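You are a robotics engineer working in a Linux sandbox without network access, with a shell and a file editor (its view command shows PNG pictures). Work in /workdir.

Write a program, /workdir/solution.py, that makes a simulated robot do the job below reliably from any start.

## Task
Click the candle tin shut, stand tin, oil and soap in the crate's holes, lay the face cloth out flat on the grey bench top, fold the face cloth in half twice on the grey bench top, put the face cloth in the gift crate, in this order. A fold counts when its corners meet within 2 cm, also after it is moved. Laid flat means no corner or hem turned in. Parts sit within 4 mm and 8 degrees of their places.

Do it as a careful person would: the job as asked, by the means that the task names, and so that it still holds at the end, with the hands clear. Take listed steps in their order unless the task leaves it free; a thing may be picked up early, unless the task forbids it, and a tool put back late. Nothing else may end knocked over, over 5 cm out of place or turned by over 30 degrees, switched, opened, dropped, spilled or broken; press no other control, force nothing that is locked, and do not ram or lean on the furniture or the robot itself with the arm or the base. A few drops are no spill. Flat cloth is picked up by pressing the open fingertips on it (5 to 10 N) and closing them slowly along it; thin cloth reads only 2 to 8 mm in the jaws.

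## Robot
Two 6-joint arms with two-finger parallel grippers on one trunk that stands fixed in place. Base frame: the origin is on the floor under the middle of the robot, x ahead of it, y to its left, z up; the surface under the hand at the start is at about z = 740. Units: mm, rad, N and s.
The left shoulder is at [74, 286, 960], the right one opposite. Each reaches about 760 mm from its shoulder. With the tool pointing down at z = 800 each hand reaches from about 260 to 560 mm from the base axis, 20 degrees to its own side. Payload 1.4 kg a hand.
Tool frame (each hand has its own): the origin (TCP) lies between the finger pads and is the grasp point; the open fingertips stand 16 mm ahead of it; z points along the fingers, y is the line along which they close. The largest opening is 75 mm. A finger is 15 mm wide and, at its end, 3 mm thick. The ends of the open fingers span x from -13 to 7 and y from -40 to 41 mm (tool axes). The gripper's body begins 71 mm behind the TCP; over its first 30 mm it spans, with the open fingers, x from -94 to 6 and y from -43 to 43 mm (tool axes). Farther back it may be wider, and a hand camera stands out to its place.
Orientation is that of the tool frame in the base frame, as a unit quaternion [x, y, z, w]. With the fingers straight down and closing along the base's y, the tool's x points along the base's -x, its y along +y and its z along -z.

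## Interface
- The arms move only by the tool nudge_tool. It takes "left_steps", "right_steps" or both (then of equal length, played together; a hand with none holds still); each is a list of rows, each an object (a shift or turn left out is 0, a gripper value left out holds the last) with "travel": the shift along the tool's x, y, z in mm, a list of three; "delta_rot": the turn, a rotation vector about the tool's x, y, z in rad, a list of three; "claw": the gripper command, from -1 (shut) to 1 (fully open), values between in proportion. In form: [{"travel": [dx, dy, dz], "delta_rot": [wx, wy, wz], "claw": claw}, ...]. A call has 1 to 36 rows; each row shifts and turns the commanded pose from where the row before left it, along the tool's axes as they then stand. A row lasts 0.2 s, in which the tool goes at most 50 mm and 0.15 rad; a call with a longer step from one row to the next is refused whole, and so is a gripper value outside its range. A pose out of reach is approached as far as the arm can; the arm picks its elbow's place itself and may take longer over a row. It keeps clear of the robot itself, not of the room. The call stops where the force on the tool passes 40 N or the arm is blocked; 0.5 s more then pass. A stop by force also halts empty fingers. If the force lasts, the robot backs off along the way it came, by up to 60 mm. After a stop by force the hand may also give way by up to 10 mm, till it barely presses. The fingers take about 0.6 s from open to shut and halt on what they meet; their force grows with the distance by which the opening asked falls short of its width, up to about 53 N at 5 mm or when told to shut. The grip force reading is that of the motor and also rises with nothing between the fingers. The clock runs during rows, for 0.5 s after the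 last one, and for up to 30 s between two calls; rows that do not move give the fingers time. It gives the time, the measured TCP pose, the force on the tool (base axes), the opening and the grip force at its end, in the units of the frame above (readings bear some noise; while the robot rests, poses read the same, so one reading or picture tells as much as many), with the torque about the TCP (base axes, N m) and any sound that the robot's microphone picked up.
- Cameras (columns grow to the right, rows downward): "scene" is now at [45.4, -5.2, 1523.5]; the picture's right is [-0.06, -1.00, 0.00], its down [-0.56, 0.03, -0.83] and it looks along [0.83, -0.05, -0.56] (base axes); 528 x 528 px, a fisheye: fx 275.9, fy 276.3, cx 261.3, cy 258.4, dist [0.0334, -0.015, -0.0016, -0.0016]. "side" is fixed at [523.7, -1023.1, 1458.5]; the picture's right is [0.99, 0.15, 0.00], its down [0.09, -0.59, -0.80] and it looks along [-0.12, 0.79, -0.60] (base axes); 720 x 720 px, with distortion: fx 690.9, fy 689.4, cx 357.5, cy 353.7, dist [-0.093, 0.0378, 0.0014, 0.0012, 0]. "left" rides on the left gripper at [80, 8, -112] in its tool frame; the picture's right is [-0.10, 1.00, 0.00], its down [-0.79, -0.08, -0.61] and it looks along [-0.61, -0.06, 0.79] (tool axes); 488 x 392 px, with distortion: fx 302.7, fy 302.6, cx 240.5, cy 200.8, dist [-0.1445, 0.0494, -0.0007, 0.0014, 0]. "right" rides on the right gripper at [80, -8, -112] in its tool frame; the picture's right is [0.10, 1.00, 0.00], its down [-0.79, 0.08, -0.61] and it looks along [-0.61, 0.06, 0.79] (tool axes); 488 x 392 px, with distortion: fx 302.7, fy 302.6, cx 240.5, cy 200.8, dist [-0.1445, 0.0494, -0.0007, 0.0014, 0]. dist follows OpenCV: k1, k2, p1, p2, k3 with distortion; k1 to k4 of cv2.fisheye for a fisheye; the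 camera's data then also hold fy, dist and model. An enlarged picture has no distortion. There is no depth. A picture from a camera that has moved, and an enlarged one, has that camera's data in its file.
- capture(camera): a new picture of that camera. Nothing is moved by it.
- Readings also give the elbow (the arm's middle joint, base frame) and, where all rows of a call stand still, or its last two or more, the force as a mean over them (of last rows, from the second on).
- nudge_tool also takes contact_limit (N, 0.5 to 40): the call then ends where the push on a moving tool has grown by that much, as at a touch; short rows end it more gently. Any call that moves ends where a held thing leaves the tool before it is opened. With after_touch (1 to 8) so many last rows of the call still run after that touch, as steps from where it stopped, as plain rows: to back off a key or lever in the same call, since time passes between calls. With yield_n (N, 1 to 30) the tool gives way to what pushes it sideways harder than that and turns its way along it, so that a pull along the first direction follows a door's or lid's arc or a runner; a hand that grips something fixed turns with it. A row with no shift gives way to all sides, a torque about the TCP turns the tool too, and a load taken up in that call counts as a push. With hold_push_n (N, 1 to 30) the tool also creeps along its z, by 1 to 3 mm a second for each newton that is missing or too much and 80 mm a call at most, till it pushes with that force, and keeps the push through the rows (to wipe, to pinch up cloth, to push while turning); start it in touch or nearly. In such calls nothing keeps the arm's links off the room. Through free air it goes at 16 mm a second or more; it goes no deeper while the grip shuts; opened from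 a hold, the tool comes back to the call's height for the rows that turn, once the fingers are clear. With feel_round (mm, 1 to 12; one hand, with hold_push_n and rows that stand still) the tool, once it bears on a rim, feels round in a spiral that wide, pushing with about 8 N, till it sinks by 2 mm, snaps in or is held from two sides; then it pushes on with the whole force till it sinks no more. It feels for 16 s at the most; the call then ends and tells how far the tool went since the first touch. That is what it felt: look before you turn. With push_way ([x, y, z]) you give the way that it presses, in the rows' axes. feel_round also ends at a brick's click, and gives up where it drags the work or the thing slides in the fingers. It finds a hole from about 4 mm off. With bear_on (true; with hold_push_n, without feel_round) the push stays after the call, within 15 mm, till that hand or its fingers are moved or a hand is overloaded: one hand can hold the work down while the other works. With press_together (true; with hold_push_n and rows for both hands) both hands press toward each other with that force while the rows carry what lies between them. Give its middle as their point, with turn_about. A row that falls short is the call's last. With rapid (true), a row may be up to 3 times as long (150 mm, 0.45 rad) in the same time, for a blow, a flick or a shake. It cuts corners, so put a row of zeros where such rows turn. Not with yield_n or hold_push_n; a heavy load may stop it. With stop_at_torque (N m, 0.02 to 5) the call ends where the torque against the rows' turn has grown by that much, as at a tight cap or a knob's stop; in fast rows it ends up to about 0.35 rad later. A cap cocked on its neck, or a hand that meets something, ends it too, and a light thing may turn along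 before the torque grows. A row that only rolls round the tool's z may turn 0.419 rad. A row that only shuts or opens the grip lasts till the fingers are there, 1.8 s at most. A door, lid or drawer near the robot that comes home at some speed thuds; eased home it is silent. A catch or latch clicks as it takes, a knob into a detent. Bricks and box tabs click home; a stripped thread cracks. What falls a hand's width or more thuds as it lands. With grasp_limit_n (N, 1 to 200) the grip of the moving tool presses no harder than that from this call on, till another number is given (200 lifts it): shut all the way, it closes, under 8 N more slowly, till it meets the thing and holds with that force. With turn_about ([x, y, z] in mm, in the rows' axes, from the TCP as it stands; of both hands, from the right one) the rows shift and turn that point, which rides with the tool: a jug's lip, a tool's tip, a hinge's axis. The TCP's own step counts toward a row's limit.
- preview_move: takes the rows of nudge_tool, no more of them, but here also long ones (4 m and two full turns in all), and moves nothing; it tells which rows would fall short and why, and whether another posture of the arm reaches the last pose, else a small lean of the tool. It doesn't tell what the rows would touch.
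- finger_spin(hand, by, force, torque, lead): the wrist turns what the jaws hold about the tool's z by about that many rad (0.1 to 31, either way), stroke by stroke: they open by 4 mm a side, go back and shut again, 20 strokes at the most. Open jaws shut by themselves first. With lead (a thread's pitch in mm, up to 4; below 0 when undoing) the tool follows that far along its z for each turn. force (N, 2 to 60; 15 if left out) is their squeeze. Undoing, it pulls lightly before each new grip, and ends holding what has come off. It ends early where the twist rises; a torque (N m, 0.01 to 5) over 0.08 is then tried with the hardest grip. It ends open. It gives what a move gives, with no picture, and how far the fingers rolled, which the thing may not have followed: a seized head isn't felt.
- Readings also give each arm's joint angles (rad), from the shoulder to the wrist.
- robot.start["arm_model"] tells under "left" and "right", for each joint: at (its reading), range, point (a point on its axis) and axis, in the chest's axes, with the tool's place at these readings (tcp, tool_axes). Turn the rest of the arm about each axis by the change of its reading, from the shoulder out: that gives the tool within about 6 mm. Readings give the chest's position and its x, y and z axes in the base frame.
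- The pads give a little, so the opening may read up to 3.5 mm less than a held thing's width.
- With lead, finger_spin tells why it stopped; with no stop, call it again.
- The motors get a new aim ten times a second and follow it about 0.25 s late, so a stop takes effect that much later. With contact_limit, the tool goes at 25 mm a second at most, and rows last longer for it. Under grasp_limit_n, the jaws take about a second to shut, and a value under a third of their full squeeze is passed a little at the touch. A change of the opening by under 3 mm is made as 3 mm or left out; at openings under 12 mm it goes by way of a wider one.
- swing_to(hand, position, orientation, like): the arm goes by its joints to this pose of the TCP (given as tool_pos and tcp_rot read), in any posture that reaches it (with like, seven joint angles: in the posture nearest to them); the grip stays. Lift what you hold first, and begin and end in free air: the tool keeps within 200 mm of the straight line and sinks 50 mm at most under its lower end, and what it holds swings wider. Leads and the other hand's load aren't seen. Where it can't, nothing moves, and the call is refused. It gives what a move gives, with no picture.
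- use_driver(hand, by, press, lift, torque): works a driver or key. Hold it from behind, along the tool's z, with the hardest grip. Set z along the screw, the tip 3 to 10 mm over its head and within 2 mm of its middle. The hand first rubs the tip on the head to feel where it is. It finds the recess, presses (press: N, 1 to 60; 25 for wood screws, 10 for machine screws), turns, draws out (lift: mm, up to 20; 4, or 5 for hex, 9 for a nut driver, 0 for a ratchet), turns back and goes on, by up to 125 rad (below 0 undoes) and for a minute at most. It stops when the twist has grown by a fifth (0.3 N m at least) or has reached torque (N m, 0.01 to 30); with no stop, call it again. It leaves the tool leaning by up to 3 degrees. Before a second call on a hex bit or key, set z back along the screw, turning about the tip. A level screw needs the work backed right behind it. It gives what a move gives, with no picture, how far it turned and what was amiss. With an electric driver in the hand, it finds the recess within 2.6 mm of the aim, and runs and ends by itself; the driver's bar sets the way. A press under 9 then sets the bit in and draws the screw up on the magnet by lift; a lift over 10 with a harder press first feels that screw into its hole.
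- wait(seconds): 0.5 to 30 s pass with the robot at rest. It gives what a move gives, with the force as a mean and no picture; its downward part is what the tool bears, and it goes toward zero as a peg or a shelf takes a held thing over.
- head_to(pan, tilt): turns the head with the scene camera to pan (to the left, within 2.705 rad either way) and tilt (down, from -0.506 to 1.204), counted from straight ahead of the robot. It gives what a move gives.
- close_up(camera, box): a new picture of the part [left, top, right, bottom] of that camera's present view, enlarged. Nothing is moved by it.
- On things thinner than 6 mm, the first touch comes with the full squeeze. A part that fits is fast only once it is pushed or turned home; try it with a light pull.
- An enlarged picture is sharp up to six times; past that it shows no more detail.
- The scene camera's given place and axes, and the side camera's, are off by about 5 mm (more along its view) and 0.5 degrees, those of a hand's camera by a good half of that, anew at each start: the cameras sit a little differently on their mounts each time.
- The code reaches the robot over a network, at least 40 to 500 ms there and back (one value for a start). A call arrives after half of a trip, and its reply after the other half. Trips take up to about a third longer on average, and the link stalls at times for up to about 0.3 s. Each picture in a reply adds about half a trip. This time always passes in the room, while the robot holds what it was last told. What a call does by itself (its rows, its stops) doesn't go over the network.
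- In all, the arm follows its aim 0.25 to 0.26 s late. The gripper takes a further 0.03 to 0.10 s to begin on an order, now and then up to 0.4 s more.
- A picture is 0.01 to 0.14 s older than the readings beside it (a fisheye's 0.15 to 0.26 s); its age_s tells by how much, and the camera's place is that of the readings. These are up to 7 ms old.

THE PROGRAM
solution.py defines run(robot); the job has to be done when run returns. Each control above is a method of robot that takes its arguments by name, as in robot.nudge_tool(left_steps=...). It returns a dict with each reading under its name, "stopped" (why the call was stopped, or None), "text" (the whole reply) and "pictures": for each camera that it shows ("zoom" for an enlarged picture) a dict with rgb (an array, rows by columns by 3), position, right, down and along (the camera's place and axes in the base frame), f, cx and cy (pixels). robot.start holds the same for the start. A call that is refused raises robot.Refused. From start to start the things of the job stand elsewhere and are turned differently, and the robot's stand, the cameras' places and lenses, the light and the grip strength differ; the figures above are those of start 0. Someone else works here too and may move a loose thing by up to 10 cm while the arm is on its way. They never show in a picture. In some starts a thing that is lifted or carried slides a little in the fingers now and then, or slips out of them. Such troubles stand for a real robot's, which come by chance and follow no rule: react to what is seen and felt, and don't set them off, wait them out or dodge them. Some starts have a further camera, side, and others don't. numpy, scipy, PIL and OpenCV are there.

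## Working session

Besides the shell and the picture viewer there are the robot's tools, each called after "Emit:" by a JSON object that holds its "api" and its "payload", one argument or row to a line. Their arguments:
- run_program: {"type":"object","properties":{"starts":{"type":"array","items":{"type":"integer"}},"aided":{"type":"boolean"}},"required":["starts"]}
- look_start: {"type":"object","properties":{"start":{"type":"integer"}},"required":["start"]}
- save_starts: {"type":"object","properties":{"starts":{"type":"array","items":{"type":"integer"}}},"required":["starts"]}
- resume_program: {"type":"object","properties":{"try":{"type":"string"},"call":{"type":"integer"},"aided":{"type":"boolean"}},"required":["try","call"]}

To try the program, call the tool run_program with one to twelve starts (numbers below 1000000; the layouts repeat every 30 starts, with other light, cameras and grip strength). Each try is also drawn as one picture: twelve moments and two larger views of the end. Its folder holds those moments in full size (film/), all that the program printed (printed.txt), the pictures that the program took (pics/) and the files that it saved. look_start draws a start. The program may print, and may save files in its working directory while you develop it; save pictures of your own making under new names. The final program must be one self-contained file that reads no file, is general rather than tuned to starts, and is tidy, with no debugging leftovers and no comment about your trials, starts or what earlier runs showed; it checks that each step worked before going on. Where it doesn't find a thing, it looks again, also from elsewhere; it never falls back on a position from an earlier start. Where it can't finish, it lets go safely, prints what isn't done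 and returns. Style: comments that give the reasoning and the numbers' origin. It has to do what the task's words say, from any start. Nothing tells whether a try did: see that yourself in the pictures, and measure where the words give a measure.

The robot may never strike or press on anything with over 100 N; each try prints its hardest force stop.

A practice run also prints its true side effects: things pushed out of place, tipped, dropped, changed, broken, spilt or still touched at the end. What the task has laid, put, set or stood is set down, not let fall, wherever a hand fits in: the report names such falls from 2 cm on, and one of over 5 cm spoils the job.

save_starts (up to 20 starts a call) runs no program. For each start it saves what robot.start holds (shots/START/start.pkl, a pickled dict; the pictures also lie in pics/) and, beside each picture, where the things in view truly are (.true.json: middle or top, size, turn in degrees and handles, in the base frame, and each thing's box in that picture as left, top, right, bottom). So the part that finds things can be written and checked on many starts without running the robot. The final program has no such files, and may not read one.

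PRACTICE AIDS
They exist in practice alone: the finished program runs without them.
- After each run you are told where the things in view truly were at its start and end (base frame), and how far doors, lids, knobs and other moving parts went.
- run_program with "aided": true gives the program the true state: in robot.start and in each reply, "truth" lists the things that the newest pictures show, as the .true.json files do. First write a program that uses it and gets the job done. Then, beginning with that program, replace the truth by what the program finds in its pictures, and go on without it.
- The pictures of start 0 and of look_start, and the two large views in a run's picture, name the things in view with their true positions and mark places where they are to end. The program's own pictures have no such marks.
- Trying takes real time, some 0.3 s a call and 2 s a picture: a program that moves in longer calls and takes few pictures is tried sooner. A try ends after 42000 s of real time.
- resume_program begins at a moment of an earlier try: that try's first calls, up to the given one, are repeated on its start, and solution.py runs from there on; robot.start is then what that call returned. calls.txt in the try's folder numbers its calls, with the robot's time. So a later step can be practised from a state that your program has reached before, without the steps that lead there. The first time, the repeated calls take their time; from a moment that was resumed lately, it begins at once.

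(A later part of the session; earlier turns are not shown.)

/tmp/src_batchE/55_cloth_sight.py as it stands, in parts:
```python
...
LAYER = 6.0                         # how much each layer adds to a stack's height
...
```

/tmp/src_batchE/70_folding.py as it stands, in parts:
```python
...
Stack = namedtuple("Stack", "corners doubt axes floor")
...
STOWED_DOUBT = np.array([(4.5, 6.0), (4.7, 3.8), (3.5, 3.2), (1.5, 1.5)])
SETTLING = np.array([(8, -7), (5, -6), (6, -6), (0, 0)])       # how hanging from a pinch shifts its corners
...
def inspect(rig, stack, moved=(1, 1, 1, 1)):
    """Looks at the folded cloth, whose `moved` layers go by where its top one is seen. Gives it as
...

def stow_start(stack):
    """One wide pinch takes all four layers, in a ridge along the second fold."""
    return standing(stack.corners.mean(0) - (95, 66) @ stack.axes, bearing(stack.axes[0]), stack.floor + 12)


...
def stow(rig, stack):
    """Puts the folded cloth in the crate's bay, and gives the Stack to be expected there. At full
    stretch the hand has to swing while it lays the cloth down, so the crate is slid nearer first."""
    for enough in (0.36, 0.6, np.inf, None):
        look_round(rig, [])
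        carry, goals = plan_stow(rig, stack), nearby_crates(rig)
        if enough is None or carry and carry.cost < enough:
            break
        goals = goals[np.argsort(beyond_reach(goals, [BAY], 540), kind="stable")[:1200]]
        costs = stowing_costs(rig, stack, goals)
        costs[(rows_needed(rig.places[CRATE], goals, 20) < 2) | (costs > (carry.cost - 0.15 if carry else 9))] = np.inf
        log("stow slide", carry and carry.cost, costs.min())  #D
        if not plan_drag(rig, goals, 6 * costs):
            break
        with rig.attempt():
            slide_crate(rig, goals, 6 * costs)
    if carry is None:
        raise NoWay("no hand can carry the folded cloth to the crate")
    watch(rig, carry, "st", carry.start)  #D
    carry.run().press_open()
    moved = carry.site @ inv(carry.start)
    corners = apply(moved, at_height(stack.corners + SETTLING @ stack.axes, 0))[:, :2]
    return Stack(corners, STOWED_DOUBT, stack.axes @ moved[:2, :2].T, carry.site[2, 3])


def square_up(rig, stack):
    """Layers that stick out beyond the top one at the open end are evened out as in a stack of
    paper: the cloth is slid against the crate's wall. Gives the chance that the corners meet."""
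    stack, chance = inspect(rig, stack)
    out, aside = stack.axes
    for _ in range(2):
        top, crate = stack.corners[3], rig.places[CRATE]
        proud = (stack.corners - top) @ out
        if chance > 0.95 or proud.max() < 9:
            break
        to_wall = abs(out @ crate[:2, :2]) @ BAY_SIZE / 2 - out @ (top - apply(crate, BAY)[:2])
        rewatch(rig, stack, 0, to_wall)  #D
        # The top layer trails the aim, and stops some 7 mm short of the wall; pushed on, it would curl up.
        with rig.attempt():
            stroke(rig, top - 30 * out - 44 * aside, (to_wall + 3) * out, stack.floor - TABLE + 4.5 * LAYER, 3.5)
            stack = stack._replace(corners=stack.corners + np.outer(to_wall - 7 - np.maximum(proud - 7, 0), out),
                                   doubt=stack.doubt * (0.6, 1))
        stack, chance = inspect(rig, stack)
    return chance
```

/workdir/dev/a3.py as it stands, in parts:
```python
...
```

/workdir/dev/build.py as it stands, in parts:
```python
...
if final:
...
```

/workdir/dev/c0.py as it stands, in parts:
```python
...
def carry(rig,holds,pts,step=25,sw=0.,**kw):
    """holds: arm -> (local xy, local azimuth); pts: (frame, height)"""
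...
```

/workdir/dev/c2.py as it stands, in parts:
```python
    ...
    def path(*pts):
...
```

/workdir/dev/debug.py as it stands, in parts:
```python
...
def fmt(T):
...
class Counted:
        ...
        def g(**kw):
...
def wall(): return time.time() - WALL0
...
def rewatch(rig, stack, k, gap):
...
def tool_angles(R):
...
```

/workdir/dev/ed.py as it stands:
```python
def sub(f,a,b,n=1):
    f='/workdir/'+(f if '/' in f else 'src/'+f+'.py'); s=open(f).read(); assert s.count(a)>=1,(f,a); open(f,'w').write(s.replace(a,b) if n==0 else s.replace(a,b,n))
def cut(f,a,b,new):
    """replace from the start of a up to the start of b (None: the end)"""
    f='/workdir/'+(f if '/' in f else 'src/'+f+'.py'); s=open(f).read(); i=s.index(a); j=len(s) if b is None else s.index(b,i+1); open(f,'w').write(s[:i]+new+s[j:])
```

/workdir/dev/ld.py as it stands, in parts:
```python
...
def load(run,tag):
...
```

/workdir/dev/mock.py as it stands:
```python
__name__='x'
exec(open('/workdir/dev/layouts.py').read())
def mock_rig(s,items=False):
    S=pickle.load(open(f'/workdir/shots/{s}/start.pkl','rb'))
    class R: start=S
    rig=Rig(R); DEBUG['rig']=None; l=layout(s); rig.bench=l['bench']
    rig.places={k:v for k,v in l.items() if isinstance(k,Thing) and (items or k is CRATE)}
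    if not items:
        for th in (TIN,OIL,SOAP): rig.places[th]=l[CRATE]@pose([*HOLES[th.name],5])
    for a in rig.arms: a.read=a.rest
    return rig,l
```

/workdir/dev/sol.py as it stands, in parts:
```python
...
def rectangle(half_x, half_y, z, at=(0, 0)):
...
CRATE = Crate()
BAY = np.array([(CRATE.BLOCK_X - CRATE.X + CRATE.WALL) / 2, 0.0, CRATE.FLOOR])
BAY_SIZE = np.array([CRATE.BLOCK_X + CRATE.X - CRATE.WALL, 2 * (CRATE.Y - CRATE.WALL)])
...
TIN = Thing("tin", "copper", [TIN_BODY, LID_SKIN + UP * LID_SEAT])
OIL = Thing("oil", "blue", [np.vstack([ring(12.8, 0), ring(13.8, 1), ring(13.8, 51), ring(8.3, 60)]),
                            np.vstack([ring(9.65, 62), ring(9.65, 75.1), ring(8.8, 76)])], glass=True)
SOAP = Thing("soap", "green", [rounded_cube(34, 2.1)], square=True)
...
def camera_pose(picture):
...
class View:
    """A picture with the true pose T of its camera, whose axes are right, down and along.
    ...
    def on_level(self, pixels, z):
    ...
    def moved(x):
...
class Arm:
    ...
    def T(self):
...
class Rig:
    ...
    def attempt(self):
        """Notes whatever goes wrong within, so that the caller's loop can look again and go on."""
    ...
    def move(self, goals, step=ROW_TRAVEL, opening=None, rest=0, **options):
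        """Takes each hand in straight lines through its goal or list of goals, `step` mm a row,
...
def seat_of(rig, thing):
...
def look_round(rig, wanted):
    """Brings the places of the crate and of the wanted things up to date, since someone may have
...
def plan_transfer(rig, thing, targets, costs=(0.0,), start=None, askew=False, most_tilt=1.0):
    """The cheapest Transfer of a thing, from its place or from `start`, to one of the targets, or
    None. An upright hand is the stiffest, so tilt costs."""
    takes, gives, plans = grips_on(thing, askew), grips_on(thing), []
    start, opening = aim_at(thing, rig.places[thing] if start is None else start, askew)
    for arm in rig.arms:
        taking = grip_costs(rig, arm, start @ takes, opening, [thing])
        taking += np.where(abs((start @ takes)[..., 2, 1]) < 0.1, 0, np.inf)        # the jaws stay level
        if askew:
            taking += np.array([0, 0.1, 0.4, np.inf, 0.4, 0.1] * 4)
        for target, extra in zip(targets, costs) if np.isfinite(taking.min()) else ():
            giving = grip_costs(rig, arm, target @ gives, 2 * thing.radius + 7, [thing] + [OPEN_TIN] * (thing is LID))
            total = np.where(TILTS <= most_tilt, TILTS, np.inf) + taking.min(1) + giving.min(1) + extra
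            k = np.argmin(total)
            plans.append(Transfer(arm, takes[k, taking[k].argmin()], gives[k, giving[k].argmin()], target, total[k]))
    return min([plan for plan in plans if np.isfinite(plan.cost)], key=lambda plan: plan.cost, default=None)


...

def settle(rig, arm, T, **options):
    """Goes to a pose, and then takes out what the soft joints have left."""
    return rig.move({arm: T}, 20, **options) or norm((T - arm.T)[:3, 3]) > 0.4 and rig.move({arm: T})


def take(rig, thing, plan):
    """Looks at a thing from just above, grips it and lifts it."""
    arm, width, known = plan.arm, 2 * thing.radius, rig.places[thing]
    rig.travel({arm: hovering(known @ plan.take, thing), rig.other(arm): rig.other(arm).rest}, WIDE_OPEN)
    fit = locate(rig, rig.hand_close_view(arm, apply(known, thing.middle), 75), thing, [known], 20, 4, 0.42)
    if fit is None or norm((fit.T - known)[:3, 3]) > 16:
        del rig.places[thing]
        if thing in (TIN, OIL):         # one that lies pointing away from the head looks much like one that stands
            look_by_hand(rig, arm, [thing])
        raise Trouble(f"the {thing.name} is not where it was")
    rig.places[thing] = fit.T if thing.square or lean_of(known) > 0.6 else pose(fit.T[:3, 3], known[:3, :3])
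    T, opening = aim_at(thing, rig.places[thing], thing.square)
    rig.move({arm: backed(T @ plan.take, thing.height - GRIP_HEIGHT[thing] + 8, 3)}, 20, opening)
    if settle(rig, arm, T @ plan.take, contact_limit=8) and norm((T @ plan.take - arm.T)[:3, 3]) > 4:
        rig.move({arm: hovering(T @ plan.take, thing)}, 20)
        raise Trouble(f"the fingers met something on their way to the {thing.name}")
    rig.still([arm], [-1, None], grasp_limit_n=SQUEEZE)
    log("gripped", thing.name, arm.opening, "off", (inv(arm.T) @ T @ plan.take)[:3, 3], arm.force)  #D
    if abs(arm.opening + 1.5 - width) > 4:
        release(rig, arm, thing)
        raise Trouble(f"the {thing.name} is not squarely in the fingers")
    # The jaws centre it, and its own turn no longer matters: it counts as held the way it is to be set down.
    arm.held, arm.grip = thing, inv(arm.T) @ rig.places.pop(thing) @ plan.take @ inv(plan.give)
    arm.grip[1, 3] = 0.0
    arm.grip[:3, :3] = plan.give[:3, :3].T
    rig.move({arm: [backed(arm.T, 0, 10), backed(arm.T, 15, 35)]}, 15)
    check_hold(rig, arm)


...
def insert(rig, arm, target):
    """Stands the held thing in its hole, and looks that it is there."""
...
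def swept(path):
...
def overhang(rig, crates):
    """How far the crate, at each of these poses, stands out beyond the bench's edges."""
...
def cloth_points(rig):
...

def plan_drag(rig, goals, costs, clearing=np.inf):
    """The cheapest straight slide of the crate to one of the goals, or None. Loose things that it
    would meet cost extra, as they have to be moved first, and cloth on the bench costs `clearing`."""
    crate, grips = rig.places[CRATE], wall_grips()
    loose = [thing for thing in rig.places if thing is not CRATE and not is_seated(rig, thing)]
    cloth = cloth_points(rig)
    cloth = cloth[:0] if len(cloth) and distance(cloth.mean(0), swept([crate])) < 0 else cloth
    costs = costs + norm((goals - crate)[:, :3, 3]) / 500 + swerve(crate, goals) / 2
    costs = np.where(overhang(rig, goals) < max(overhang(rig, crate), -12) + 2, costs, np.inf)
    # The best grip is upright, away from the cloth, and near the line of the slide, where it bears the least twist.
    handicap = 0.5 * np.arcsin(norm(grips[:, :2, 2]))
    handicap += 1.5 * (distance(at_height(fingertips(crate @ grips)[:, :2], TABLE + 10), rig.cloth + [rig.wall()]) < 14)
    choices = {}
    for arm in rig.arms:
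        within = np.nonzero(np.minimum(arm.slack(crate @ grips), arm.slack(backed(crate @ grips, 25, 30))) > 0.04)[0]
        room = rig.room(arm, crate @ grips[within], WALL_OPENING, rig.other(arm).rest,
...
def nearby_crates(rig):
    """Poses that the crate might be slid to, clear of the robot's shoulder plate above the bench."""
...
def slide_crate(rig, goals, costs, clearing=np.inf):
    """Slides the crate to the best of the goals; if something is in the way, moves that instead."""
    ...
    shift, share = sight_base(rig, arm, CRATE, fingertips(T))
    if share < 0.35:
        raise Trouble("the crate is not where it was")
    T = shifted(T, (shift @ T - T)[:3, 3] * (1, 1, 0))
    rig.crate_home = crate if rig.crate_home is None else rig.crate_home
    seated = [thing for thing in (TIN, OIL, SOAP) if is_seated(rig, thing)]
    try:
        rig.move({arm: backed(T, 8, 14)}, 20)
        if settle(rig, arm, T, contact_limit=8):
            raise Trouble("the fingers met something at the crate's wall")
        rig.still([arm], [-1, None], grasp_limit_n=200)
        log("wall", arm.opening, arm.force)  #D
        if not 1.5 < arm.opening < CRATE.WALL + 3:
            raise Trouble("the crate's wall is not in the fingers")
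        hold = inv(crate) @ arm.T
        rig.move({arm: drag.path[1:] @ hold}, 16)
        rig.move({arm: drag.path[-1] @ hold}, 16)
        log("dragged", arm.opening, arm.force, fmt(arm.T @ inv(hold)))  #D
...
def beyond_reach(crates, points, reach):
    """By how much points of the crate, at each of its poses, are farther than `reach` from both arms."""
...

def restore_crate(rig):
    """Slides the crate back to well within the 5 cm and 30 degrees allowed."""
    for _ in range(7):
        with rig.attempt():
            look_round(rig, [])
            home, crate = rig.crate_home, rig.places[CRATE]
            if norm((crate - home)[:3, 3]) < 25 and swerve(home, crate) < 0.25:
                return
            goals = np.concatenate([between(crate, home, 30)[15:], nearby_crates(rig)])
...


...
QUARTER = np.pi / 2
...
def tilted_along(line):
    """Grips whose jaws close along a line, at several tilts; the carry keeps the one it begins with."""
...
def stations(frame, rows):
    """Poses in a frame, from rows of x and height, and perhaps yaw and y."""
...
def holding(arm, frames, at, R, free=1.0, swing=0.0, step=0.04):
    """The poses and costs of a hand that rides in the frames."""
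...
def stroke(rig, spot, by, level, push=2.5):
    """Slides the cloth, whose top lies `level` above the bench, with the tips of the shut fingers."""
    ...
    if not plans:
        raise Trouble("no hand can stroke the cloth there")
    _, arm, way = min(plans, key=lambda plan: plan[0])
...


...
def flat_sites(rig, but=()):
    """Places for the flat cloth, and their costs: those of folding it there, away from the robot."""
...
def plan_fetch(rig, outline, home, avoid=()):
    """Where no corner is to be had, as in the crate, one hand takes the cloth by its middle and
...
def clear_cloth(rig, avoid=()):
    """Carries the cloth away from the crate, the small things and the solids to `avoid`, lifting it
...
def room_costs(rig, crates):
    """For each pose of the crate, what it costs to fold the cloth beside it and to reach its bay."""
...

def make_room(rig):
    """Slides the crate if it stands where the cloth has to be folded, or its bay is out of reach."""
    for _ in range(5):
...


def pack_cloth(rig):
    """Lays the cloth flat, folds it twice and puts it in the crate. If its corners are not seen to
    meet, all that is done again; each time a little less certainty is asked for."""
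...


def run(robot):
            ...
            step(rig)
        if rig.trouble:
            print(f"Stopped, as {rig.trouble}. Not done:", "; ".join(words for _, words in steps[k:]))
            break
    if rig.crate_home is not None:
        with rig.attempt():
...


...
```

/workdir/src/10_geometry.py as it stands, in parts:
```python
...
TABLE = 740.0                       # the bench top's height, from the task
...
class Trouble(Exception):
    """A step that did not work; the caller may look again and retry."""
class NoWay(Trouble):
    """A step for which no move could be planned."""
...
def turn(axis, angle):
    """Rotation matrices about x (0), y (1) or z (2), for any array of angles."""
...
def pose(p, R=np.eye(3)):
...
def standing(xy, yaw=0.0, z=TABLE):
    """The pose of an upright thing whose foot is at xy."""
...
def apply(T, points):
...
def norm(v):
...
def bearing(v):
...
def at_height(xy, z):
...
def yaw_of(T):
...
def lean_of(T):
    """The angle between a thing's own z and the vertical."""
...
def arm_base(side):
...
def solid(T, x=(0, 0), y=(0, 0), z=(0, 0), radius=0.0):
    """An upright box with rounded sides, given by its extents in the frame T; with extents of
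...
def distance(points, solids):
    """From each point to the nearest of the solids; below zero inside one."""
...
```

```bash
cd /workdir; python3 dev/build.py --lib >/dev/null; cat > dev/h1.py <<'E'
import sys,json; sys.path.insert(0,'/workdir/dev')
exec(open('/workdir/dev/mock.py').read())
rig,l=mock_rig(18,False)
pic=json.load(open('/workdir/runs/045_start108/pics/483_zoom.json')); pic['rgb']=cv2.imread('/workdir/runs/045_start108/pics/483_zoom.png')[...,::-1]
v=View(pic,camera_pose(pic),rig.bench); k=pic['rgb'].shape[0]/400
P=np.array([v.on_level(np.array(p)*k,TABLE+40) for p in [(161,86),(349,194),(243,300),(51,178)]])
print(P, P.mean(0), np.degrees(bearing(P[1]-P[0])), l[CRATE][:2,3], np.degrees(yaw_of(l[CRATE])), fmt(rig.bench))
C=standing(P.mean(0)[:2],bearing(P[1]-P[0])); rig.places={CRATE:C}; rig.places.update({t:seat_of(rig,t) for t in (TIN,OIL,SOAP)})
bay=apply(C,BAY); print('bay',bay,[norm((bay-arm_base(s))[:2]) for s in (1,-1)])
cl=v.on_level(np.array((187,178))*k,TABLE+20); print('cloth',cl); top=v.on_level(np.array((163,117))*k,TABLE+22); print('top',top)
sites,costs=flat_sites(rig); home=apply(sites[0],(135,0,0))[:2]; print(home, room_costs(rig,C[None]))
pickle.dump((C,cl,top,home),open('/tmp/s108.pkl','wb'))
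start=standing(cl[:2],yaw_of(C),TABLE+17)
for arm in rig.arms:
    print(arm.name,[np.round(holding(arm,stations(start,[(0,0),(0,270)]),(0,0),R,np.array([0,1]))[1],2).tolist() for R,_ in tilted_along(0)+tilted_along(QUARTER)])
o=type('o',(),dict(centre=cl[:2])); print(plan_fetch(rig,o,home))
E
python3 dev/h1.py
```

```text
[[ 766.5 -119.6  780. ]
 [ 560.8 -307.9  780. ]
 [ 438.8 -158.2  780. ]
 [ 635.5   29.7  780. ]] [ 600.4 -139.   780. ] -137.54301717998254 [679.  15.] -157.0 [441. 158. 740.] [45.  0.]
bay [ 628.4 -113.3  745. ] [np.float64(702.8354565486497), np.float64(598.3035993603173)]
cloth [ 628.5 -130.6  760. ]
top [ 730.1 -116.7  762. ]
[399.8 151.7] [7.1]
left [[inf, 1.24], [inf, 1.0], [inf, 0.76], [inf, 0.56], [inf, inf], [inf, inf], [inf, inf], [inf, inf], [inf, 1.12], [inf, 1.04], [inf, 1.04], [inf, 1.08], [inf, 1.04], [inf, 1.08], [inf, 1.16], [inf, 1.28]]
right [[inf, 0.72], [inf, 0.6], [inf, 0.52], [inf, 0.44], [inf, 0.56], [inf, inf], [inf, inf], [inf, inf], [0.52, 0.8], [0.28, 0.56], [0.04, 0.36], [0.0, 0.16], [inf, inf], [inf, inf], [inf, inf], [inf, inf]]
None
```

```bash
cd /workdir; cat > /tmp/e1.py <<'E'
import sys; sys.path.insert(0,'/workdir/dev')
from ed import *
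sub('50_placing','''def settle(rig, arm, T, **options):
    """Goes to a pose, and then takes out what the soft joints have left."""
    return rig.move({arm: T}, 20, **options) or norm((T - arm.T)[:3, 3]) > 0.4 and rig.move({arm: T})
''','''def feel_way(rig, arm, T, within=4.0):
    """Goes to a pose, stopping at a touch, and takes out what the soft joints have left. Their friction
    may pass for a touch, so it goes on as long as it gets nearer. Tells whether it got `within` so many mm."""
    off = np.inf
    for _ in range(4):
        stopped = rig.move({arm: T}, 20, contact_limit=8)
        before, off = off, norm((T - arm.T)[:3, 3])
        if not stopped and not (off > 0.4 and rig.move({arm: T})):
            return True
        if not within < off < before - 3:
            break
    return off <= within
''')
sub('50_placing','''    if settle(rig, arm, T @ plan.take, contact_limit=8) and norm((T @ plan.take - arm.T)[:3, 3]) > 4:
''','''    if not feel_way(rig, arm, T @ plan.take, 9 if lean_of(T) > 0.6 else 4):       # beside a lying one is the bench
''')
sub('52_crate','''        if settle(rig, arm, T, contact_limit=8):
''','''        if not feel_way(rig, arm, T):
''')
sub('50_placing','''        if askew:
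            taking += np.array''','''        if rig.trouble:
            taking += rig.chance.uniform(0, 0.25, taking.shape)
        if askew:
            taking += np.array''')
sub('52_crate','''def restore_crate(rig):
''','''def draw_near(rig):
    """Slides the crate till an almost upright hand reaches all the cloth in its bay."""
    look_round(rig, [])
    goals, spots = nearby_crates(rig), rectangle(45, 45, 0, BAY[:2])[:, :2]
    slide_crate(rig, goals, beyond_reach(goals, spots, 480) / 40)
    look_round(rig, [])


def restore_crate(rig):
''')
sub('52_crate','''    cloth = cloth_points(rig)
    cloth = cloth[:0] if len(cloth) and distance(cloth.mean(0), swept([crate])) < 0 else cloth
''','''    cloth = np.zeros((0, 3)) if cloth_in_crate(rig) else cloth_points(rig)
''')
sub('52_crate','''def plan_drag(rig''','''def cloth_in_crate(rig):
    return bool(rig.cloth) and distance(cloth_points(rig).mean(0), swept([rig.places[CRATE]])) < 0


def plan_drag(rig''')
sub('60_cloth_moves','''raise Trouble("no hand can stroke''','''raise NoWay("no hand can stroke''')
s=open('/workdir/src/70_folding.py').read()
i=s.index('def square_up')
s=s[:i]+'''def slide_to_wall(rig, stack):
    """Layers that stick out beyond the top one at the open end are evened out as in a stack of
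    paper: the cloth is slid against the crate's wall. Gives the Stack to be expected."""
    top, crate, (out, aside) = stack.corners[3], rig.places[CRATE], stack.axes
    to_wall = abs(out @ crate[:2, :2]) @ BAY_SIZE / 2 - out @ (top - apply(crate, BAY)[:2])
    rewatch(rig, stack, 0, to_wall)  #D
    # The top layer trails the aim, and stops some 7 mm short of the wall; pushed on, it would curl up.
    stroke(rig, top - 30 * out - 44 * aside, (to_wall + 3) * out, stack.floor - TABLE + 4.5 * LAYER, 3.5)
    shifts = to_wall - 7 - np.maximum((stack.corners - top) @ out - 7, 0)
    return stack._replace(corners=stack.corners + np.outer(shifts, out), doubt=stack.doubt * (0.6, 1))


def square_up(rig, stack):
    """Evens out the stowed cloth if that is needed, and gives the chance that its corners meet."""
    stack, chance = inspect(rig, stack)
    for _ in range(2):
        if chance > 0.95 or ((stack.corners - stack.corners[3]) @ stack.axes[0]).max() < 9:
            break
        with rig.attempt():
            stack = slide_to_wall(rig, stack)
        if isinstance(rig.trouble, NoWay):
            before = rig.places[CRATE]
            draw_near(rig)
            with rig.attempt():
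                stack = carried(stack, rig.places[CRATE] @ inv(before))
                stack = slide_to_wall(rig, stack)
        stack, chance = inspect(rig, stack)
    return chance
'''
open('/workdir/src/70_folding.py','w').write(s)
sub('70_folding','''    moved = carry.site @ inv(carry.start)
    corners = apply(moved, at_height(stack.corners + SETTLING @ stack.axes, 0))[:, :2]
    return Stack(corners, STOWED_DOUBT, stack.axes @ moved[:2, :2].T, carry.site[2, 3])
''','''    stack = Stack(stack.corners + SETTLING @ stack.axes, STOWED_DOUBT, stack.axes, carry.site[2, 3])
    return carried(stack, carry.site @ inv(carry.start))
''')
sub('70_folding','''def stow_start(stack):
''','''def carried(stack, move):
    return stack._replace(corners=apply(move, at_height(stack.corners, 0))[:, :2], axes=stack.axes @ move[:2, :2].T)


def stow_start(stack):
''')
sub('80_job','''def pack_cloth(rig):
''','''def empty_crate(rig):
    """Takes the cloth out of the crate, which is slid within easy reach for that."""
    look_round(rig, [])
    if cloth_in_crate(rig):
        with rig.attempt():
            draw_near(rig)
        clear_cloth(rig)


def pack_cloth(rig):
''')
sub('80_job','''            make_room(rig)
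            stack, chance''','''            if misplaced:
                empty_crate(rig)
            make_room(rig)
            stack, chance''')
E
python3 /tmp/e1.py; grep -n "settle(" src/*; grep -n "class NoWay" -B4 -A3 src/*; cat src/55_cloth_sight.py | sed -n 1,125p
```

```text
src/10_geometry.py-26-class Trouble(Exception):
src/10_geometry.py-27-    """A step that did not work; the caller may look again and retry."""
src/10_geometry.py-28-
src/10_geometry.py-29-
src/10_geometry.py:30:class NoWay(Trouble):
src/10_geometry.py-31-    """A step for which no move could be planned."""
src/10_geometry.py-32-
src/10_geometry.py-33-


# -------------------------------------------------------- seeing the cloth
CLOTH = 296.0                       # the length of its side, measured lying flat
LAYER = 6.0                         # how much each layer adds to a stack's height

# A corner of the outline: its place, the directions of the two edges that leave it (the cloth lies
# anticlockwise of the first), their angle, how much it looks like a real one, and where it is on the rim.
Corner = namedtuple("Corner", "xy first second angle merit index")


def fitted_line(points):
    centre = points.mean(0)
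    return centre, np.linalg.svd(points - centre, full_matrices=False)[2][0]


def crossing(a, b):
    return a[0] + a[1] * cross2(b[0] - a[0], b[1]) / (cross2(a[1], b[1]) + 1e-9)


def cloth_mask(view):
    """The cloth's pixels; they end where its colour has fallen to half."""
    pink = view.mask("pink") & view.over_bench(120)
    found, labels = blobs(cv2.morphologyEx(pink.astype(np.uint8), cv2.MORPH_OPEN, np.ones((3, 3))))
    if not found or found[0][0] < 60:
        raise Trouble("the cloth is not to be seen")
    pink, strength = labels == found[0][2], view.tones[1]
    nearby = cv2.dilate(np.minimum(strength, np.median(strength[pink])) * pink, np.ones((5, 5)))
    found, labels = blobs(pink & (strength > 0.5 * nearby))
    return labels == found[0][2]


def border(mask):
    """The smoothed outline of a mask's largest part."""
    contours = cv2.findContours(mask.astype(np.uint8), cv2.RETR_EXTERNAL, cv2.CHAIN_APPROX_NONE)[0]
    return gaussian_filter1d(max(contours, key=len)[:, 0].astype(float), 1.5, axis=0, mode="wrap")


class Outline:
    """The cloth in plan, for a stack of so many layers. `rim` runs anticlockwise round it, a point
    every 2 mm. Its foot lies where the picture's outline, cast on its bottom and on its top, overlaps."""

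    def __init__(self, view, layers=1, floor=TABLE):
        self.view, self.mask = view, cloth_mask(view)
        contour = border(self.mask)
        self.whole = view.within(contour, 2).all()
        casts = [view.on_level(contour, floor + z)[:, :2] for z in (1, layers * LAYER - 1)]
        low = casts[0].min(0) - 5
        shape = np.ceil(np.minimum(casts[0].max(0) + 5 - low, 1000) * 2).astype(int)[::-1]
        foot, top = [cv2.fillPoly(np.zeros(shape, np.uint8), [np.int32((cast - low) * 16)], 1, shift=3)
                     for cast in casts]
        rim = border(foot & top) / 2 + low
        twice = cross2(rim, np.roll(rim, -1, 0))
        self.area = abs(twice.sum()) / 2
        self.centre = twice @ (rim + np.roll(rim, -1, 0)) / (3 * twice.sum())
        self.rim = along_loop(rim if twice.sum() > 0 else rim[::-1], 2.0)[0]

    def solids(self):
        """Boxes round five slices of it: a low skirt each, and a core as high as a loose heap."""
        _, size, yaw = cv2.minAreaRect(self.rim.astype(np.float32))
        frame = standing(self.centre, np.radians(yaw + 90 * (size[1] > size[0])))
        x, y, _ = apply(inv(frame), at_height(self.rim, TABLE)).T
        cuts, boxes = np.linspace(x.min(), x.max(), 6), []
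        for low, high in zip(cuts, cuts[1:]):
            across = y[(x >= low - 1) & (x <= high + 1)]
            boxes.append(solid(frame, (low, high), (across.min(), across.max()), (0, 16)))
            if np.ptp(across) > 36:
                boxes.append(solid(frame, np.clip((low, high), cuts[0] + 15, cuts[-1] - 15),
                                   (across.min() + 15, across.max() - 15), (0, 45)))
        return boxes

    def along(self, first, last):
        return self.rim[np.arange(first, last + 1) % len(self.rim)]

    @cached_property
    def relief(self):
        """How fast the shade changes within the cloth (a share per mm); zero where it lies flat."""
        scale = self.view.scale(at_height(self.centre, TABLE))
        inner = (depth_in(self.mask) > 3 * scale).astype(np.float32)
        shade = np.log(self.view.tones[2] + 0.05)
        shade = cv2.GaussianBlur(shade * inner, (0, 0), 2 * scale) / (cv2.GaussianBlur(inner, (0, 0), 2 * scale) + 1e-6)
        return np.hypot(*np.gradient(shade)) * scale * (depth_in(self.mask) > 5 * scale)

    def roughness(self, xy, radius):
        around = xy + np.concatenate([ring(r, 0, n=24)[:, :2] for r in np.arange(3, radius, 3)])
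        return np.percentile(self.view.sample(self.relief, self.view.pixels(at_height(around, TABLE + LAYER))), 95)

    @cached_property
    def corners(self):
        """A real corner is pointed, has straight edges, and mostly lies flat; a fold's end is round."""
        ahead, behind = np.roll(self.rim, -11, 0) - self.rim, np.roll(self.rim, 11, 0) - self.rim
        bend = wrap(bearing(ahead) - bearing(-behind))
        peaks = (bend > 0.6) & (bend >= np.max([np.roll(bend, k) for k in range(-10, 11)], 0))
        found = []
        for i in np.nonzero(peaks)[0]:
            sides = [self.along(i + 4, i + 20), self.along(i - 20, i - 4)[::-1]]
            lines = [fitted_line(side) for side in sides]
            first, second = [way * np.sign(way @ (side[-1] - side[0])) for (_, way), side in zip(lines, sides)]
            angle, apex = (bearing(second) - bearing(first)) % (2 * np.pi), crossing(*lines)
            near = self.along(i - 6, i + 6)
            point = near[np.argmin(near @ unit(first + second))]
            blunt = norm(apex - point) * np.sin(angle / 2)
            wavy = max(cross2(side - centre, way).std() for side, (centre, way) in zip(sides, lines))
            rough = self.roughness(point + 30 * unit(first + second), 28)
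            merit = norm(point - self.centre) / 60 - blunt / 3 - wavy / 2 - min(rough / 0.03, 1)
            merit -= 4 * max(angle - 1.7, 0)
            found.append(Corner(point + 1.5 * unit(apex - point), first, second, angle, merit, i))
            DEBUG.setdefault("feat", {})[i] = (blunt, wavy, rough)  #D
        return found

    @cached_property
    def quad(self):
        """Where on the rim its four outermost corners are, anticlockwise."""
        yaw = np.radians(cv2.minAreaRect(self.rim.astype(np.float32))[2])
        return np.argmax(heading(yaw + np.pi / 4 + np.arange(4) * np.pi / 2) @ self.rim.T, 1)

    def edge(self, first, last):
        """The rim between two of its points."""
        return self.along(first, first + (last - first) % len(self.rim))

    @cached_property
    def edges(self):
        return [self.edge(a, b) for a, b in zip(self.quad, np.roll(self.quad, -1))]

    @cached_property
```

```bash
cd /workdir; cat > /tmp/e2.py <<'E'
import sys; sys.path.insert(0,'/workdir/dev')
from ed import *
sub('70_folding','''            draw_near(rig)
            with rig.attempt():
                stack = carried(stack, rig.places[CRATE] @ inv(before))
                stack = slide_to_wall(rig, stack)
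''','''            with rig.attempt():
                draw_near(rig)
            stack = carried(stack, rig.places[CRATE] @ inv(before))
            with rig.attempt():
                stack = slide_to_wall(rig, stack)
''')
E
python3 /tmp/e2.py; python3 dev/build.py --lib >/dev/null; cat > dev/h2.py <<'E'
import sys; sys.path.insert(0,'/workdir/dev')
exec(open('/workdir/dev/f4.py').read())
look_round=lambda *a:0; log=lambda *a:0; rewatch=lambda *a:0
class Got(BaseException): pass
def tr(goals,*a,**k): raise Got(goals)
def sq(rig,stack):
    try: slide_to_wall(rig,stack)
    except Got as g: return '%s%.0f'%(lambda a,T:(a.name[0],np.degrees(tool_angles(T[:3,:3]))[1]))(*list(g.args[0].items())[0])
    except NoWay: return 'NONE'
def setc(rig,C):
    rig.places={CRATE:C}; rig.places.update({t:seat_of(rig,t) for t in (TIN,OIL,SOAP)})
    rig.cloth=[solid(C@pose(BAY*(1,1,0)),(-85,85),(-85,85),(0,16))]
def stack_in(C,k):
    F=C@pose(BAY,turn(2,k*QUARTER)); ax=np.array([F[:2,0],F[:2,1]]); top=apply(F,(74,78,0))[:2]
    return Stack(top+np.array([(14,0),(12,0),(3,0),(0,0)])@ax,STOWED_DOUBT,ax,TABLE+5)
def case(rig,C,ks,home):
    global out
    out=[]; setc(rig,C); o=lambda:type('o',(),dict(centre=apply(rig.places[CRATE],BAY)[:2]))
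    d=beyond_reach(C,[BAY],0); a=[sq(rig,stack_in(C,k)) for k in ks]; f=plan_fetch(rig,o(),home)
    line='bay %.0f sq %s fetch %s'%(d,a,bool(f))
    if 'NONE' in a or not f:
        try: draw_near(rig)
        except Trouble as e: return print(line,'NO SLIDE')
        C=rig.places[CRATE]; setc(rig,C); line+=' -> %s bay %.0f sq %s fetch %s'%(out,beyond_reach(C,[BAY],0),[sq(rig,stack_in(C,k)) for k in ks],bool(plan_fetch(rig,o(),home)))
        out=[]
        try: restore_crate(rig); line+=' back %d'%len(out)
        except Trouble: line+=' NO RESTORE'
    print(line,flush=True)
rng=np.random.default_rng(1)
for s in eval(sys.argv[1]):
    rig,l=mock_rig(s,False); rig.travel=tr; rig.crate_home=l[CRATE]; sites,costs=flat_sites(rig,but=rig.places); home=apply(sites[0],(135,0,0))[:2]; print('==',s)
    if s==18: case(rig,pickle.load(open('/tmp/s108.pkl','rb'))[0],(1,2,3),home)
    setc(rig,l[CRATE]); goals=nearby_crates(rig); goals=goals[overhang(rig,goals)<-10]; c=room_costs(rig,goals); goals=goals[np.argsort(c)[:60]]
    for C in goals[rng.choice(len(goals),2,replace=False)]: case(rig,C,(1,2,3),home)
E
(timeout 500 python3 dev/h2.py "[18,8,19,0,5]" > /tmp/o1.txt 2>&1 &  timeout 500 python3 dev/h2.py "[24,27,2,7,13]" > /tmp/o2.txt 2>&1; wait); cat /tmp/o1.txt /tmp/o2.txt
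```

```text
== 18
bay 598 sq ['NONE', 'NONE', 'r23'] fetch False -> ['SLIDE r [-200, 224] -1'] bay 415 sq ['l-0', 'l-0', 'l-0'] fetch True back 1
bay 635 sq ['NONE', 'NONE', 'r40'] fetch False -> ['SLIDE r [-213, 216] 46'] bay 425 sq ['l-0', 'l-0', 'l-0'] fetch True back 1
bay 635 sq ['NONE', 'NONE', 'r32'] fetch False -> ['SLIDE r [-203, 252] 10'] bay 425 sq ['l-0', 'l-0', 'l-0'] fetch True back 1
== 8
bay 579 sq ['r23', 'r40', 'r40'] fetch True
bay 626 sq ['r32', 'NONE', 'NONE'] fetch True -> ['SLIDE r [-260, 276] 7'] bay 403 sq ['l-0', 'l-0', 'l-0'] fetch True back 1
== 19
bay 436 sq ['l-0', 'l-0', 'l-0'] fetch True
bay 538 sq ['l32', 'l-0', 'l-0'] fetch True
== 0
bay 459 sq ['r-0', 'r-0', 'r-0'] fetch True
bay 496 sq ['r-0', 'r-0', 'r23'] fetch True
== 5
bay 461 sq ['r23', 'r-0', 'r-0'] fetch True
bay 462 sq ['r-0', 'r23', 'r-0'] fetch True
== 24
bay 605 sq ['NONE', 'r23', 'r32'] fetch True -> ['SLIDE r [-244, 167] -4'] bay 423 sq ['l-0', 'l-0', 'l-0'] fetch True back 1
bay 603 sq ['NONE', 'r23', 'r23'] fetch True -> ['SLIDE r [-234, 151] 15'] bay 414 sq ['l-0', 'l-0', 'l-0'] fetch True back 1
== 27
bay 553 sq ['r32', 'r-0', 'r23'] fetch True
bay 614 sq ['NONE', 'r23', 'r32'] fetch True -> ['SLIDE r [-217, 222] -2'] bay 419 sq ['l-0', 'l-0', 'l-0'] fetch True back 1
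== 2
bay 447 sq ['r23', 'r-0', 'r-0'] fetch True
bay 476 sq ['r23', 'r-0', 'r-0'] fetch True
== 7
bay 440 sq ['r-0', 'r-0', 'r11'] fetch True
bay 335 sq ['r-0', 'r-0', 'r-0'] fetch True
== 13
bay 476 sq ['r23', 'r-0', 'r-0'] fetch True
bay 473 sq ['r23', 'r23', 'r-0'] fetch True
```

```bash
cd /workdir; python3 dev/build.py dev/a3.py; rm -rf dev/locks/topple*; python3 -c "import ast;ast.parse(open('solution.py').read())"
```

```text
/workdir/solution.py 3164 lines
```

Emit:
{"api": "run_program", "payload": {
  "starts": [4,5,10,110,20,15],
  "aided": true
}}

```text
start 4: the program ran to its end; ended at 259 s after 157 calls; force stops 0; side effects: none; picture: runs/046_start4/film.png
truly, at the start (base frame, mm): gift crate middle [538.0, -335.0, 760.0], turned -97.0 degrees; copper candle tin middle [308.0, -586.0, 765.0], turned -40.0 degrees; bath oil bottle middle [424.0, -564.0, 778.0], turned -118.0 degrees; soap cube middle [344.0, -510.0, 757.0], turned -4.0 degrees; copper tin lid middle [323.0, -432.0, 746.0], turned -112.0 degrees; face cloth middle [376.0, -90.0, 765.0], its own corners [[400.0, -16.0, 743.0], [336.0, -95.0, 743.0], [390.0, -234.0, 743.0], [442.0, -8.0, 743.0]], 28% lying open; grey bench top top [523.0, -150.0, 740.0], turned -90.0 degrees; gift crate top [542.0, -298.0, 745.0], turned -97.0 degrees
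truly, at the end (base frame, mm): gift crate middle [537.0, -335.0, 760.0], turned -97.0 degrees; copper candle tin middle [308.0, -586.0, 765.0], turned -40.0 degrees; bath oil bottle middle [519.0, -431.0, 783.0], turned 7.0 degrees; soap cube middle [344.0, -510.0, 757.0], turned -4.0 degrees; copper tin lid middle [323.0, -432.0, 746.0], turned -112.0 degrees; face cloth middle [376.0, -90.0, 765.0], its own corners [[400.0, -16.0, 743.0], [336.0, -95.0, 743.0], [390.0, -234.0, 743.0], [442.0, -8.0, 743.0]], 28% lying open; grey bench top top [523.0, -150.0, 740.0], turned -90.0 degrees; gift crate top [541.0, -297.0, 745.0], turned -97.0 degrees
SEATED 925.8047807216644

start 5: the program ran to its end; ended at 305 s after 155 calls; force stops 0; side effects: none; picture: runs/046_start5/film.png
truly, at the start (base frame, mm): gift crate middle [512.0, -389.0, 760.0], turned 166.0 degrees; copper candle tin middle [266.0, -237.0, 765.0], turned -133.0 degrees; bath oil bottle middle [288.0, -379.0, 778.0], turned 140.0 degrees; soap cube middle [295.0, -464.0, 757.0], turned 15.0 degrees; copper tin lid middle [222.0, -451.0, 746.0], turned 88.0 degrees; face cloth middle [299.0, -28.0, 764.0], its own corners [[359.0, 14.0, 743.0], [258.0, 0.0, 743.0], [212.0, -147.0, 743.0], [393.0, 6.0, 743.0]], 29% lying open; grey bench top top [423.0, -100.0, 740.0], turned -90.0 degrees; gift crate top [549.0, -398.0, 745.0], turned 166.0 degrees
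truly, at the end (base frame, mm): gift crate middle [512.0, -389.0, 760.0], turned 166.0 degrees; copper candle tin middle [266.0, -237.0, 765.0], turned -133.0 degrees; bath oil bottle middle [419.0, -359.0, 783.0], turned 128.0 degrees; soap cube middle [295.0, -464.0, 757.0], turned 15.0 degrees; copper tin lid middle [222.0, -451.0, 746.0], turned 88.0 degrees; face cloth middle [299.0, -28.0, 764.0], its own corners [[359.0, 14.0, 743.0], [258.0, 0.0, 743.0], [212.0, -147.0, 743.0], [393.0, 6.0, 743.0]], 29% lying open; grey bench top top [423.0, -100.0, 740.0], turned -90.0 degrees; gift crate top [549.0, -398.0, 745.0], turned 166.0 degrees
SEATED 1046.4338388442993

start 10: the program ran to its end; ended at 237 s after 167 calls; force stops 0; side effects: none; picture: runs/046_start10/film.png
truly, at the start (base frame, mm): gift crate middle [518.0, -389.0, 760.0], turned 179.0 degrees; copper candle tin middle [330.0, -218.0, 765.0], turned -5.0 degrees; bath oil bottle middle [315.0, -565.0, 778.0], turned 113.0 degrees; soap cube middle [339.0, -643.0, 757.0], turned -14.0 degrees; copper tin lid middle [299.0, -423.0, 746.0], turned -106.0 degrees; face cloth middle [427.0, -59.0, 764.0], its own corners [[431.0, 8.0, 743.0], [377.0, -70.0, 744.0], [451.0, -212.0, 743.0], [446.0, 16.0, 743.0]], 30% lying open; grey bench top top [473.0, -150.0, 740.0], turned -90.0 degrees; gift crate top [556.0, -390.0, 745.0], turned 179.0 degrees
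truly, at the end (base frame, mm): gift crate middle [520.0, -389.0, 760.0], turned 179.0 degrees; copper candle tin middle [330.0, -218.0, 765.0], turned -5.0 degrees; bath oil bottle middle [422.0, -380.0, 783.0], turned 66.0 degrees; soap cube middle [339.0, -643.0, 757.0], turned -14.0 degrees; copper tin lid middle [299.0, -423.0, 746.0], turned -106.0 degrees; face cloth middle [427.0, -60.0, 764.0], its own corners [[431.0, 8.0, 743.0], [377.0, -71.0, 743.0], [450.0, -212.0, 743.0], [446.0, 16.0, 743.0]], 30% lying open; grey bench top top [473.0, -150.0, 740.0], turned -90.0 degrees; gift crate top [558.0, -390.0, 745.0], turned 179.0 degrees
SEATED 866.8711302280426

start 110: the program ran to its end; ended at 187 s after 118 calls; force stops 0; side effects: none; picture: runs/046_start110/film.png
truly, at the start (base frame, mm): gift crate middle [568.0, -362.0, 760.0], turned 131.0 degrees; copper candle tin middle [314.0, -232.0, 765.0], turned 158.0 degrees; bath oil bottle middle [325.0, -374.0, 778.0], turned -140.0 degrees; soap cube middle [297.0, -540.0, 757.0], turned -130.0 degrees; copper tin lid middle [323.0, -452.0, 746.0], turned 64.0 degrees; face cloth middle [496.0, 10.0, 766.0], its own corners [[549.0, 57.0, 743.0], [449.0, 21.0, 743.0], [423.0, -127.0, 743.0], [559.0, 56.0, 743.0]], 27% lying open; grey bench top top [523.0, -100.0, 740.0], turned -90.0 degrees; gift crate top [593.0, -390.0, 745.0], turned 131.0 degrees
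truly, at the end (base frame, mm): gift crate middle [568.0, -362.0, 760.0], turned 131.0 degrees; copper candle tin middle [314.0, -232.0, 765.0], turned 158.0 degrees; bath oil bottle middle [349.0, -98.0, 754.0], turned 34.0 degrees; soap cube middle [297.0, -540.0, 757.0], turned -130.0 degrees; copper tin lid middle [323.0, -452.0, 746.0], turned 64.0 degrees; face cloth middle [496.0, 10.0, 766.0], its own corners [[549.0, 57.0, 743.0], [449.0, 21.0, 743.0], [422.0, -126.0, 743.0], [559.0, 56.0, 743.0]], 27% lying open; grey bench top top [523.0, -100.0, 740.0], turned -90.0 degrees; gift crate top [593.0, -390.0, 745.0], turned 131.0 degrees
FAILED

start 20: the program ran to its end; ended at 259 s after 155 calls; force stops 0; side effects: none; picture: runs/046_start20/film.png
truly, at the start (base frame, mm): gift crate middle [568.0, -362.0, 760.0], turned 131.0 degrees; copper candle tin middle [314.0, -232.0, 765.0], turned 158.0 degrees; bath oil bottle middle [325.0, -374.0, 778.0], turned -140.0 degrees; soap cube middle [297.0, -540.0, 757.0], turned -130.0 degrees; copper tin lid middle [323.0, -452.0, 746.0], turned 64.0 degrees; face cloth middle [496.0, 10.0, 766.0], its own corners [[549.0, 57.0, 743.0], [449.0, 21.0, 743.0], [423.0, -127.0, 743.0], [559.0, 56.0, 743.0]], 27% lying open; grey bench top top [523.0, -100.0, 740.0], turned -90.0 degrees; gift crate top [593.0, -390.0, 745.0], turned 131.0 degrees
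truly, at the end (base frame, mm): gift crate middle [568.0, -362.0, 760.0], turned 131.0 degrees; copper candle tin middle [314.0, -232.0, 765.0], turned 158.0 degrees; bath oil bottle middle [509.0, -283.0, 783.0], turned -83.0 degrees; soap cube middle [297.0, -540.0, 757.0], turned -130.0 degrees; copper tin lid middle [323.0, -452.0, 746.0], turned 64.0 degrees; face cloth middle [496.0, 10.0, 766.0], its own corners [[549.0, 57.0, 743.0], [449.0, 21.0, 743.0], [423.0, -127.0, 743.0], [559.0, 56.0, 743.0]], 27% lying open; grey bench top top [523.0, -100.0, 740.0], turned -90.0 degrees; gift crate top [593.0, -390.0, 745.0], turned 131.0 degrees
SEATED 909.0384957790375

start 15: the program ran to its end; ended at 306 s after 172 calls; force stops 0; side effects: none; picture: runs/046_start15/film.png
truly, at the start (base frame, mm): gift crate middle [551.0, -474.0, 760.0], turned -104.0 degrees; copper candle tin middle [327.0, -339.0, 765.0], turned -177.0 degrees; bath oil bottle middle [347.0, -209.0, 778.0], turned -158.0 degrees; soap cube middle [371.0, -506.0, 757.0], turned -17.0 degrees; copper tin lid middle [251.0, -457.0, 746.0], turned 169.0 degrees; face cloth middle [425.0, -146.0, 763.0], its own corners [[462.0, -83.0, 743.0], [371.0, -129.0, 743.0], [380.0, -291.0, 743.0], [519.0, -90.0, 746.0]], 32% lying open; grey bench top top [473.0, -150.0, 740.0], turned -90.0 degrees; gift crate top [560.0, -437.0, 745.0], turned -104.0 degrees
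truly, at the end (base frame, mm): gift crate middle [550.0, -474.0, 760.0], turned -104.0 degrees; copper candle tin middle [327.0, -339.0, 765.0], turned -177.0 degrees; bath oil bottle middle [521.0, -568.0, 783.0], turned 51.0 degrees; soap cube middle [371.0, -506.0, 757.0], turned -17.0 degrees; copper tin lid middle [251.0, -457.0, 746.0], turned 169.0 degrees; face cloth middle [425.0, -146.0, 763.0], its own corners [[462.0, -83.0, 743.0], [371.0, -129.0, 743.0], [380.0, -291.0, 743.0], [519.0, -90.0, 746.0]], 32% lying open; grey bench top top [473.0, -150.0, 740.0], turned -90.0 degrees; gift crate top [559.0, -437.0, 745.0], turned -104.0 degrees
SEATED 1056.4556839466095
```

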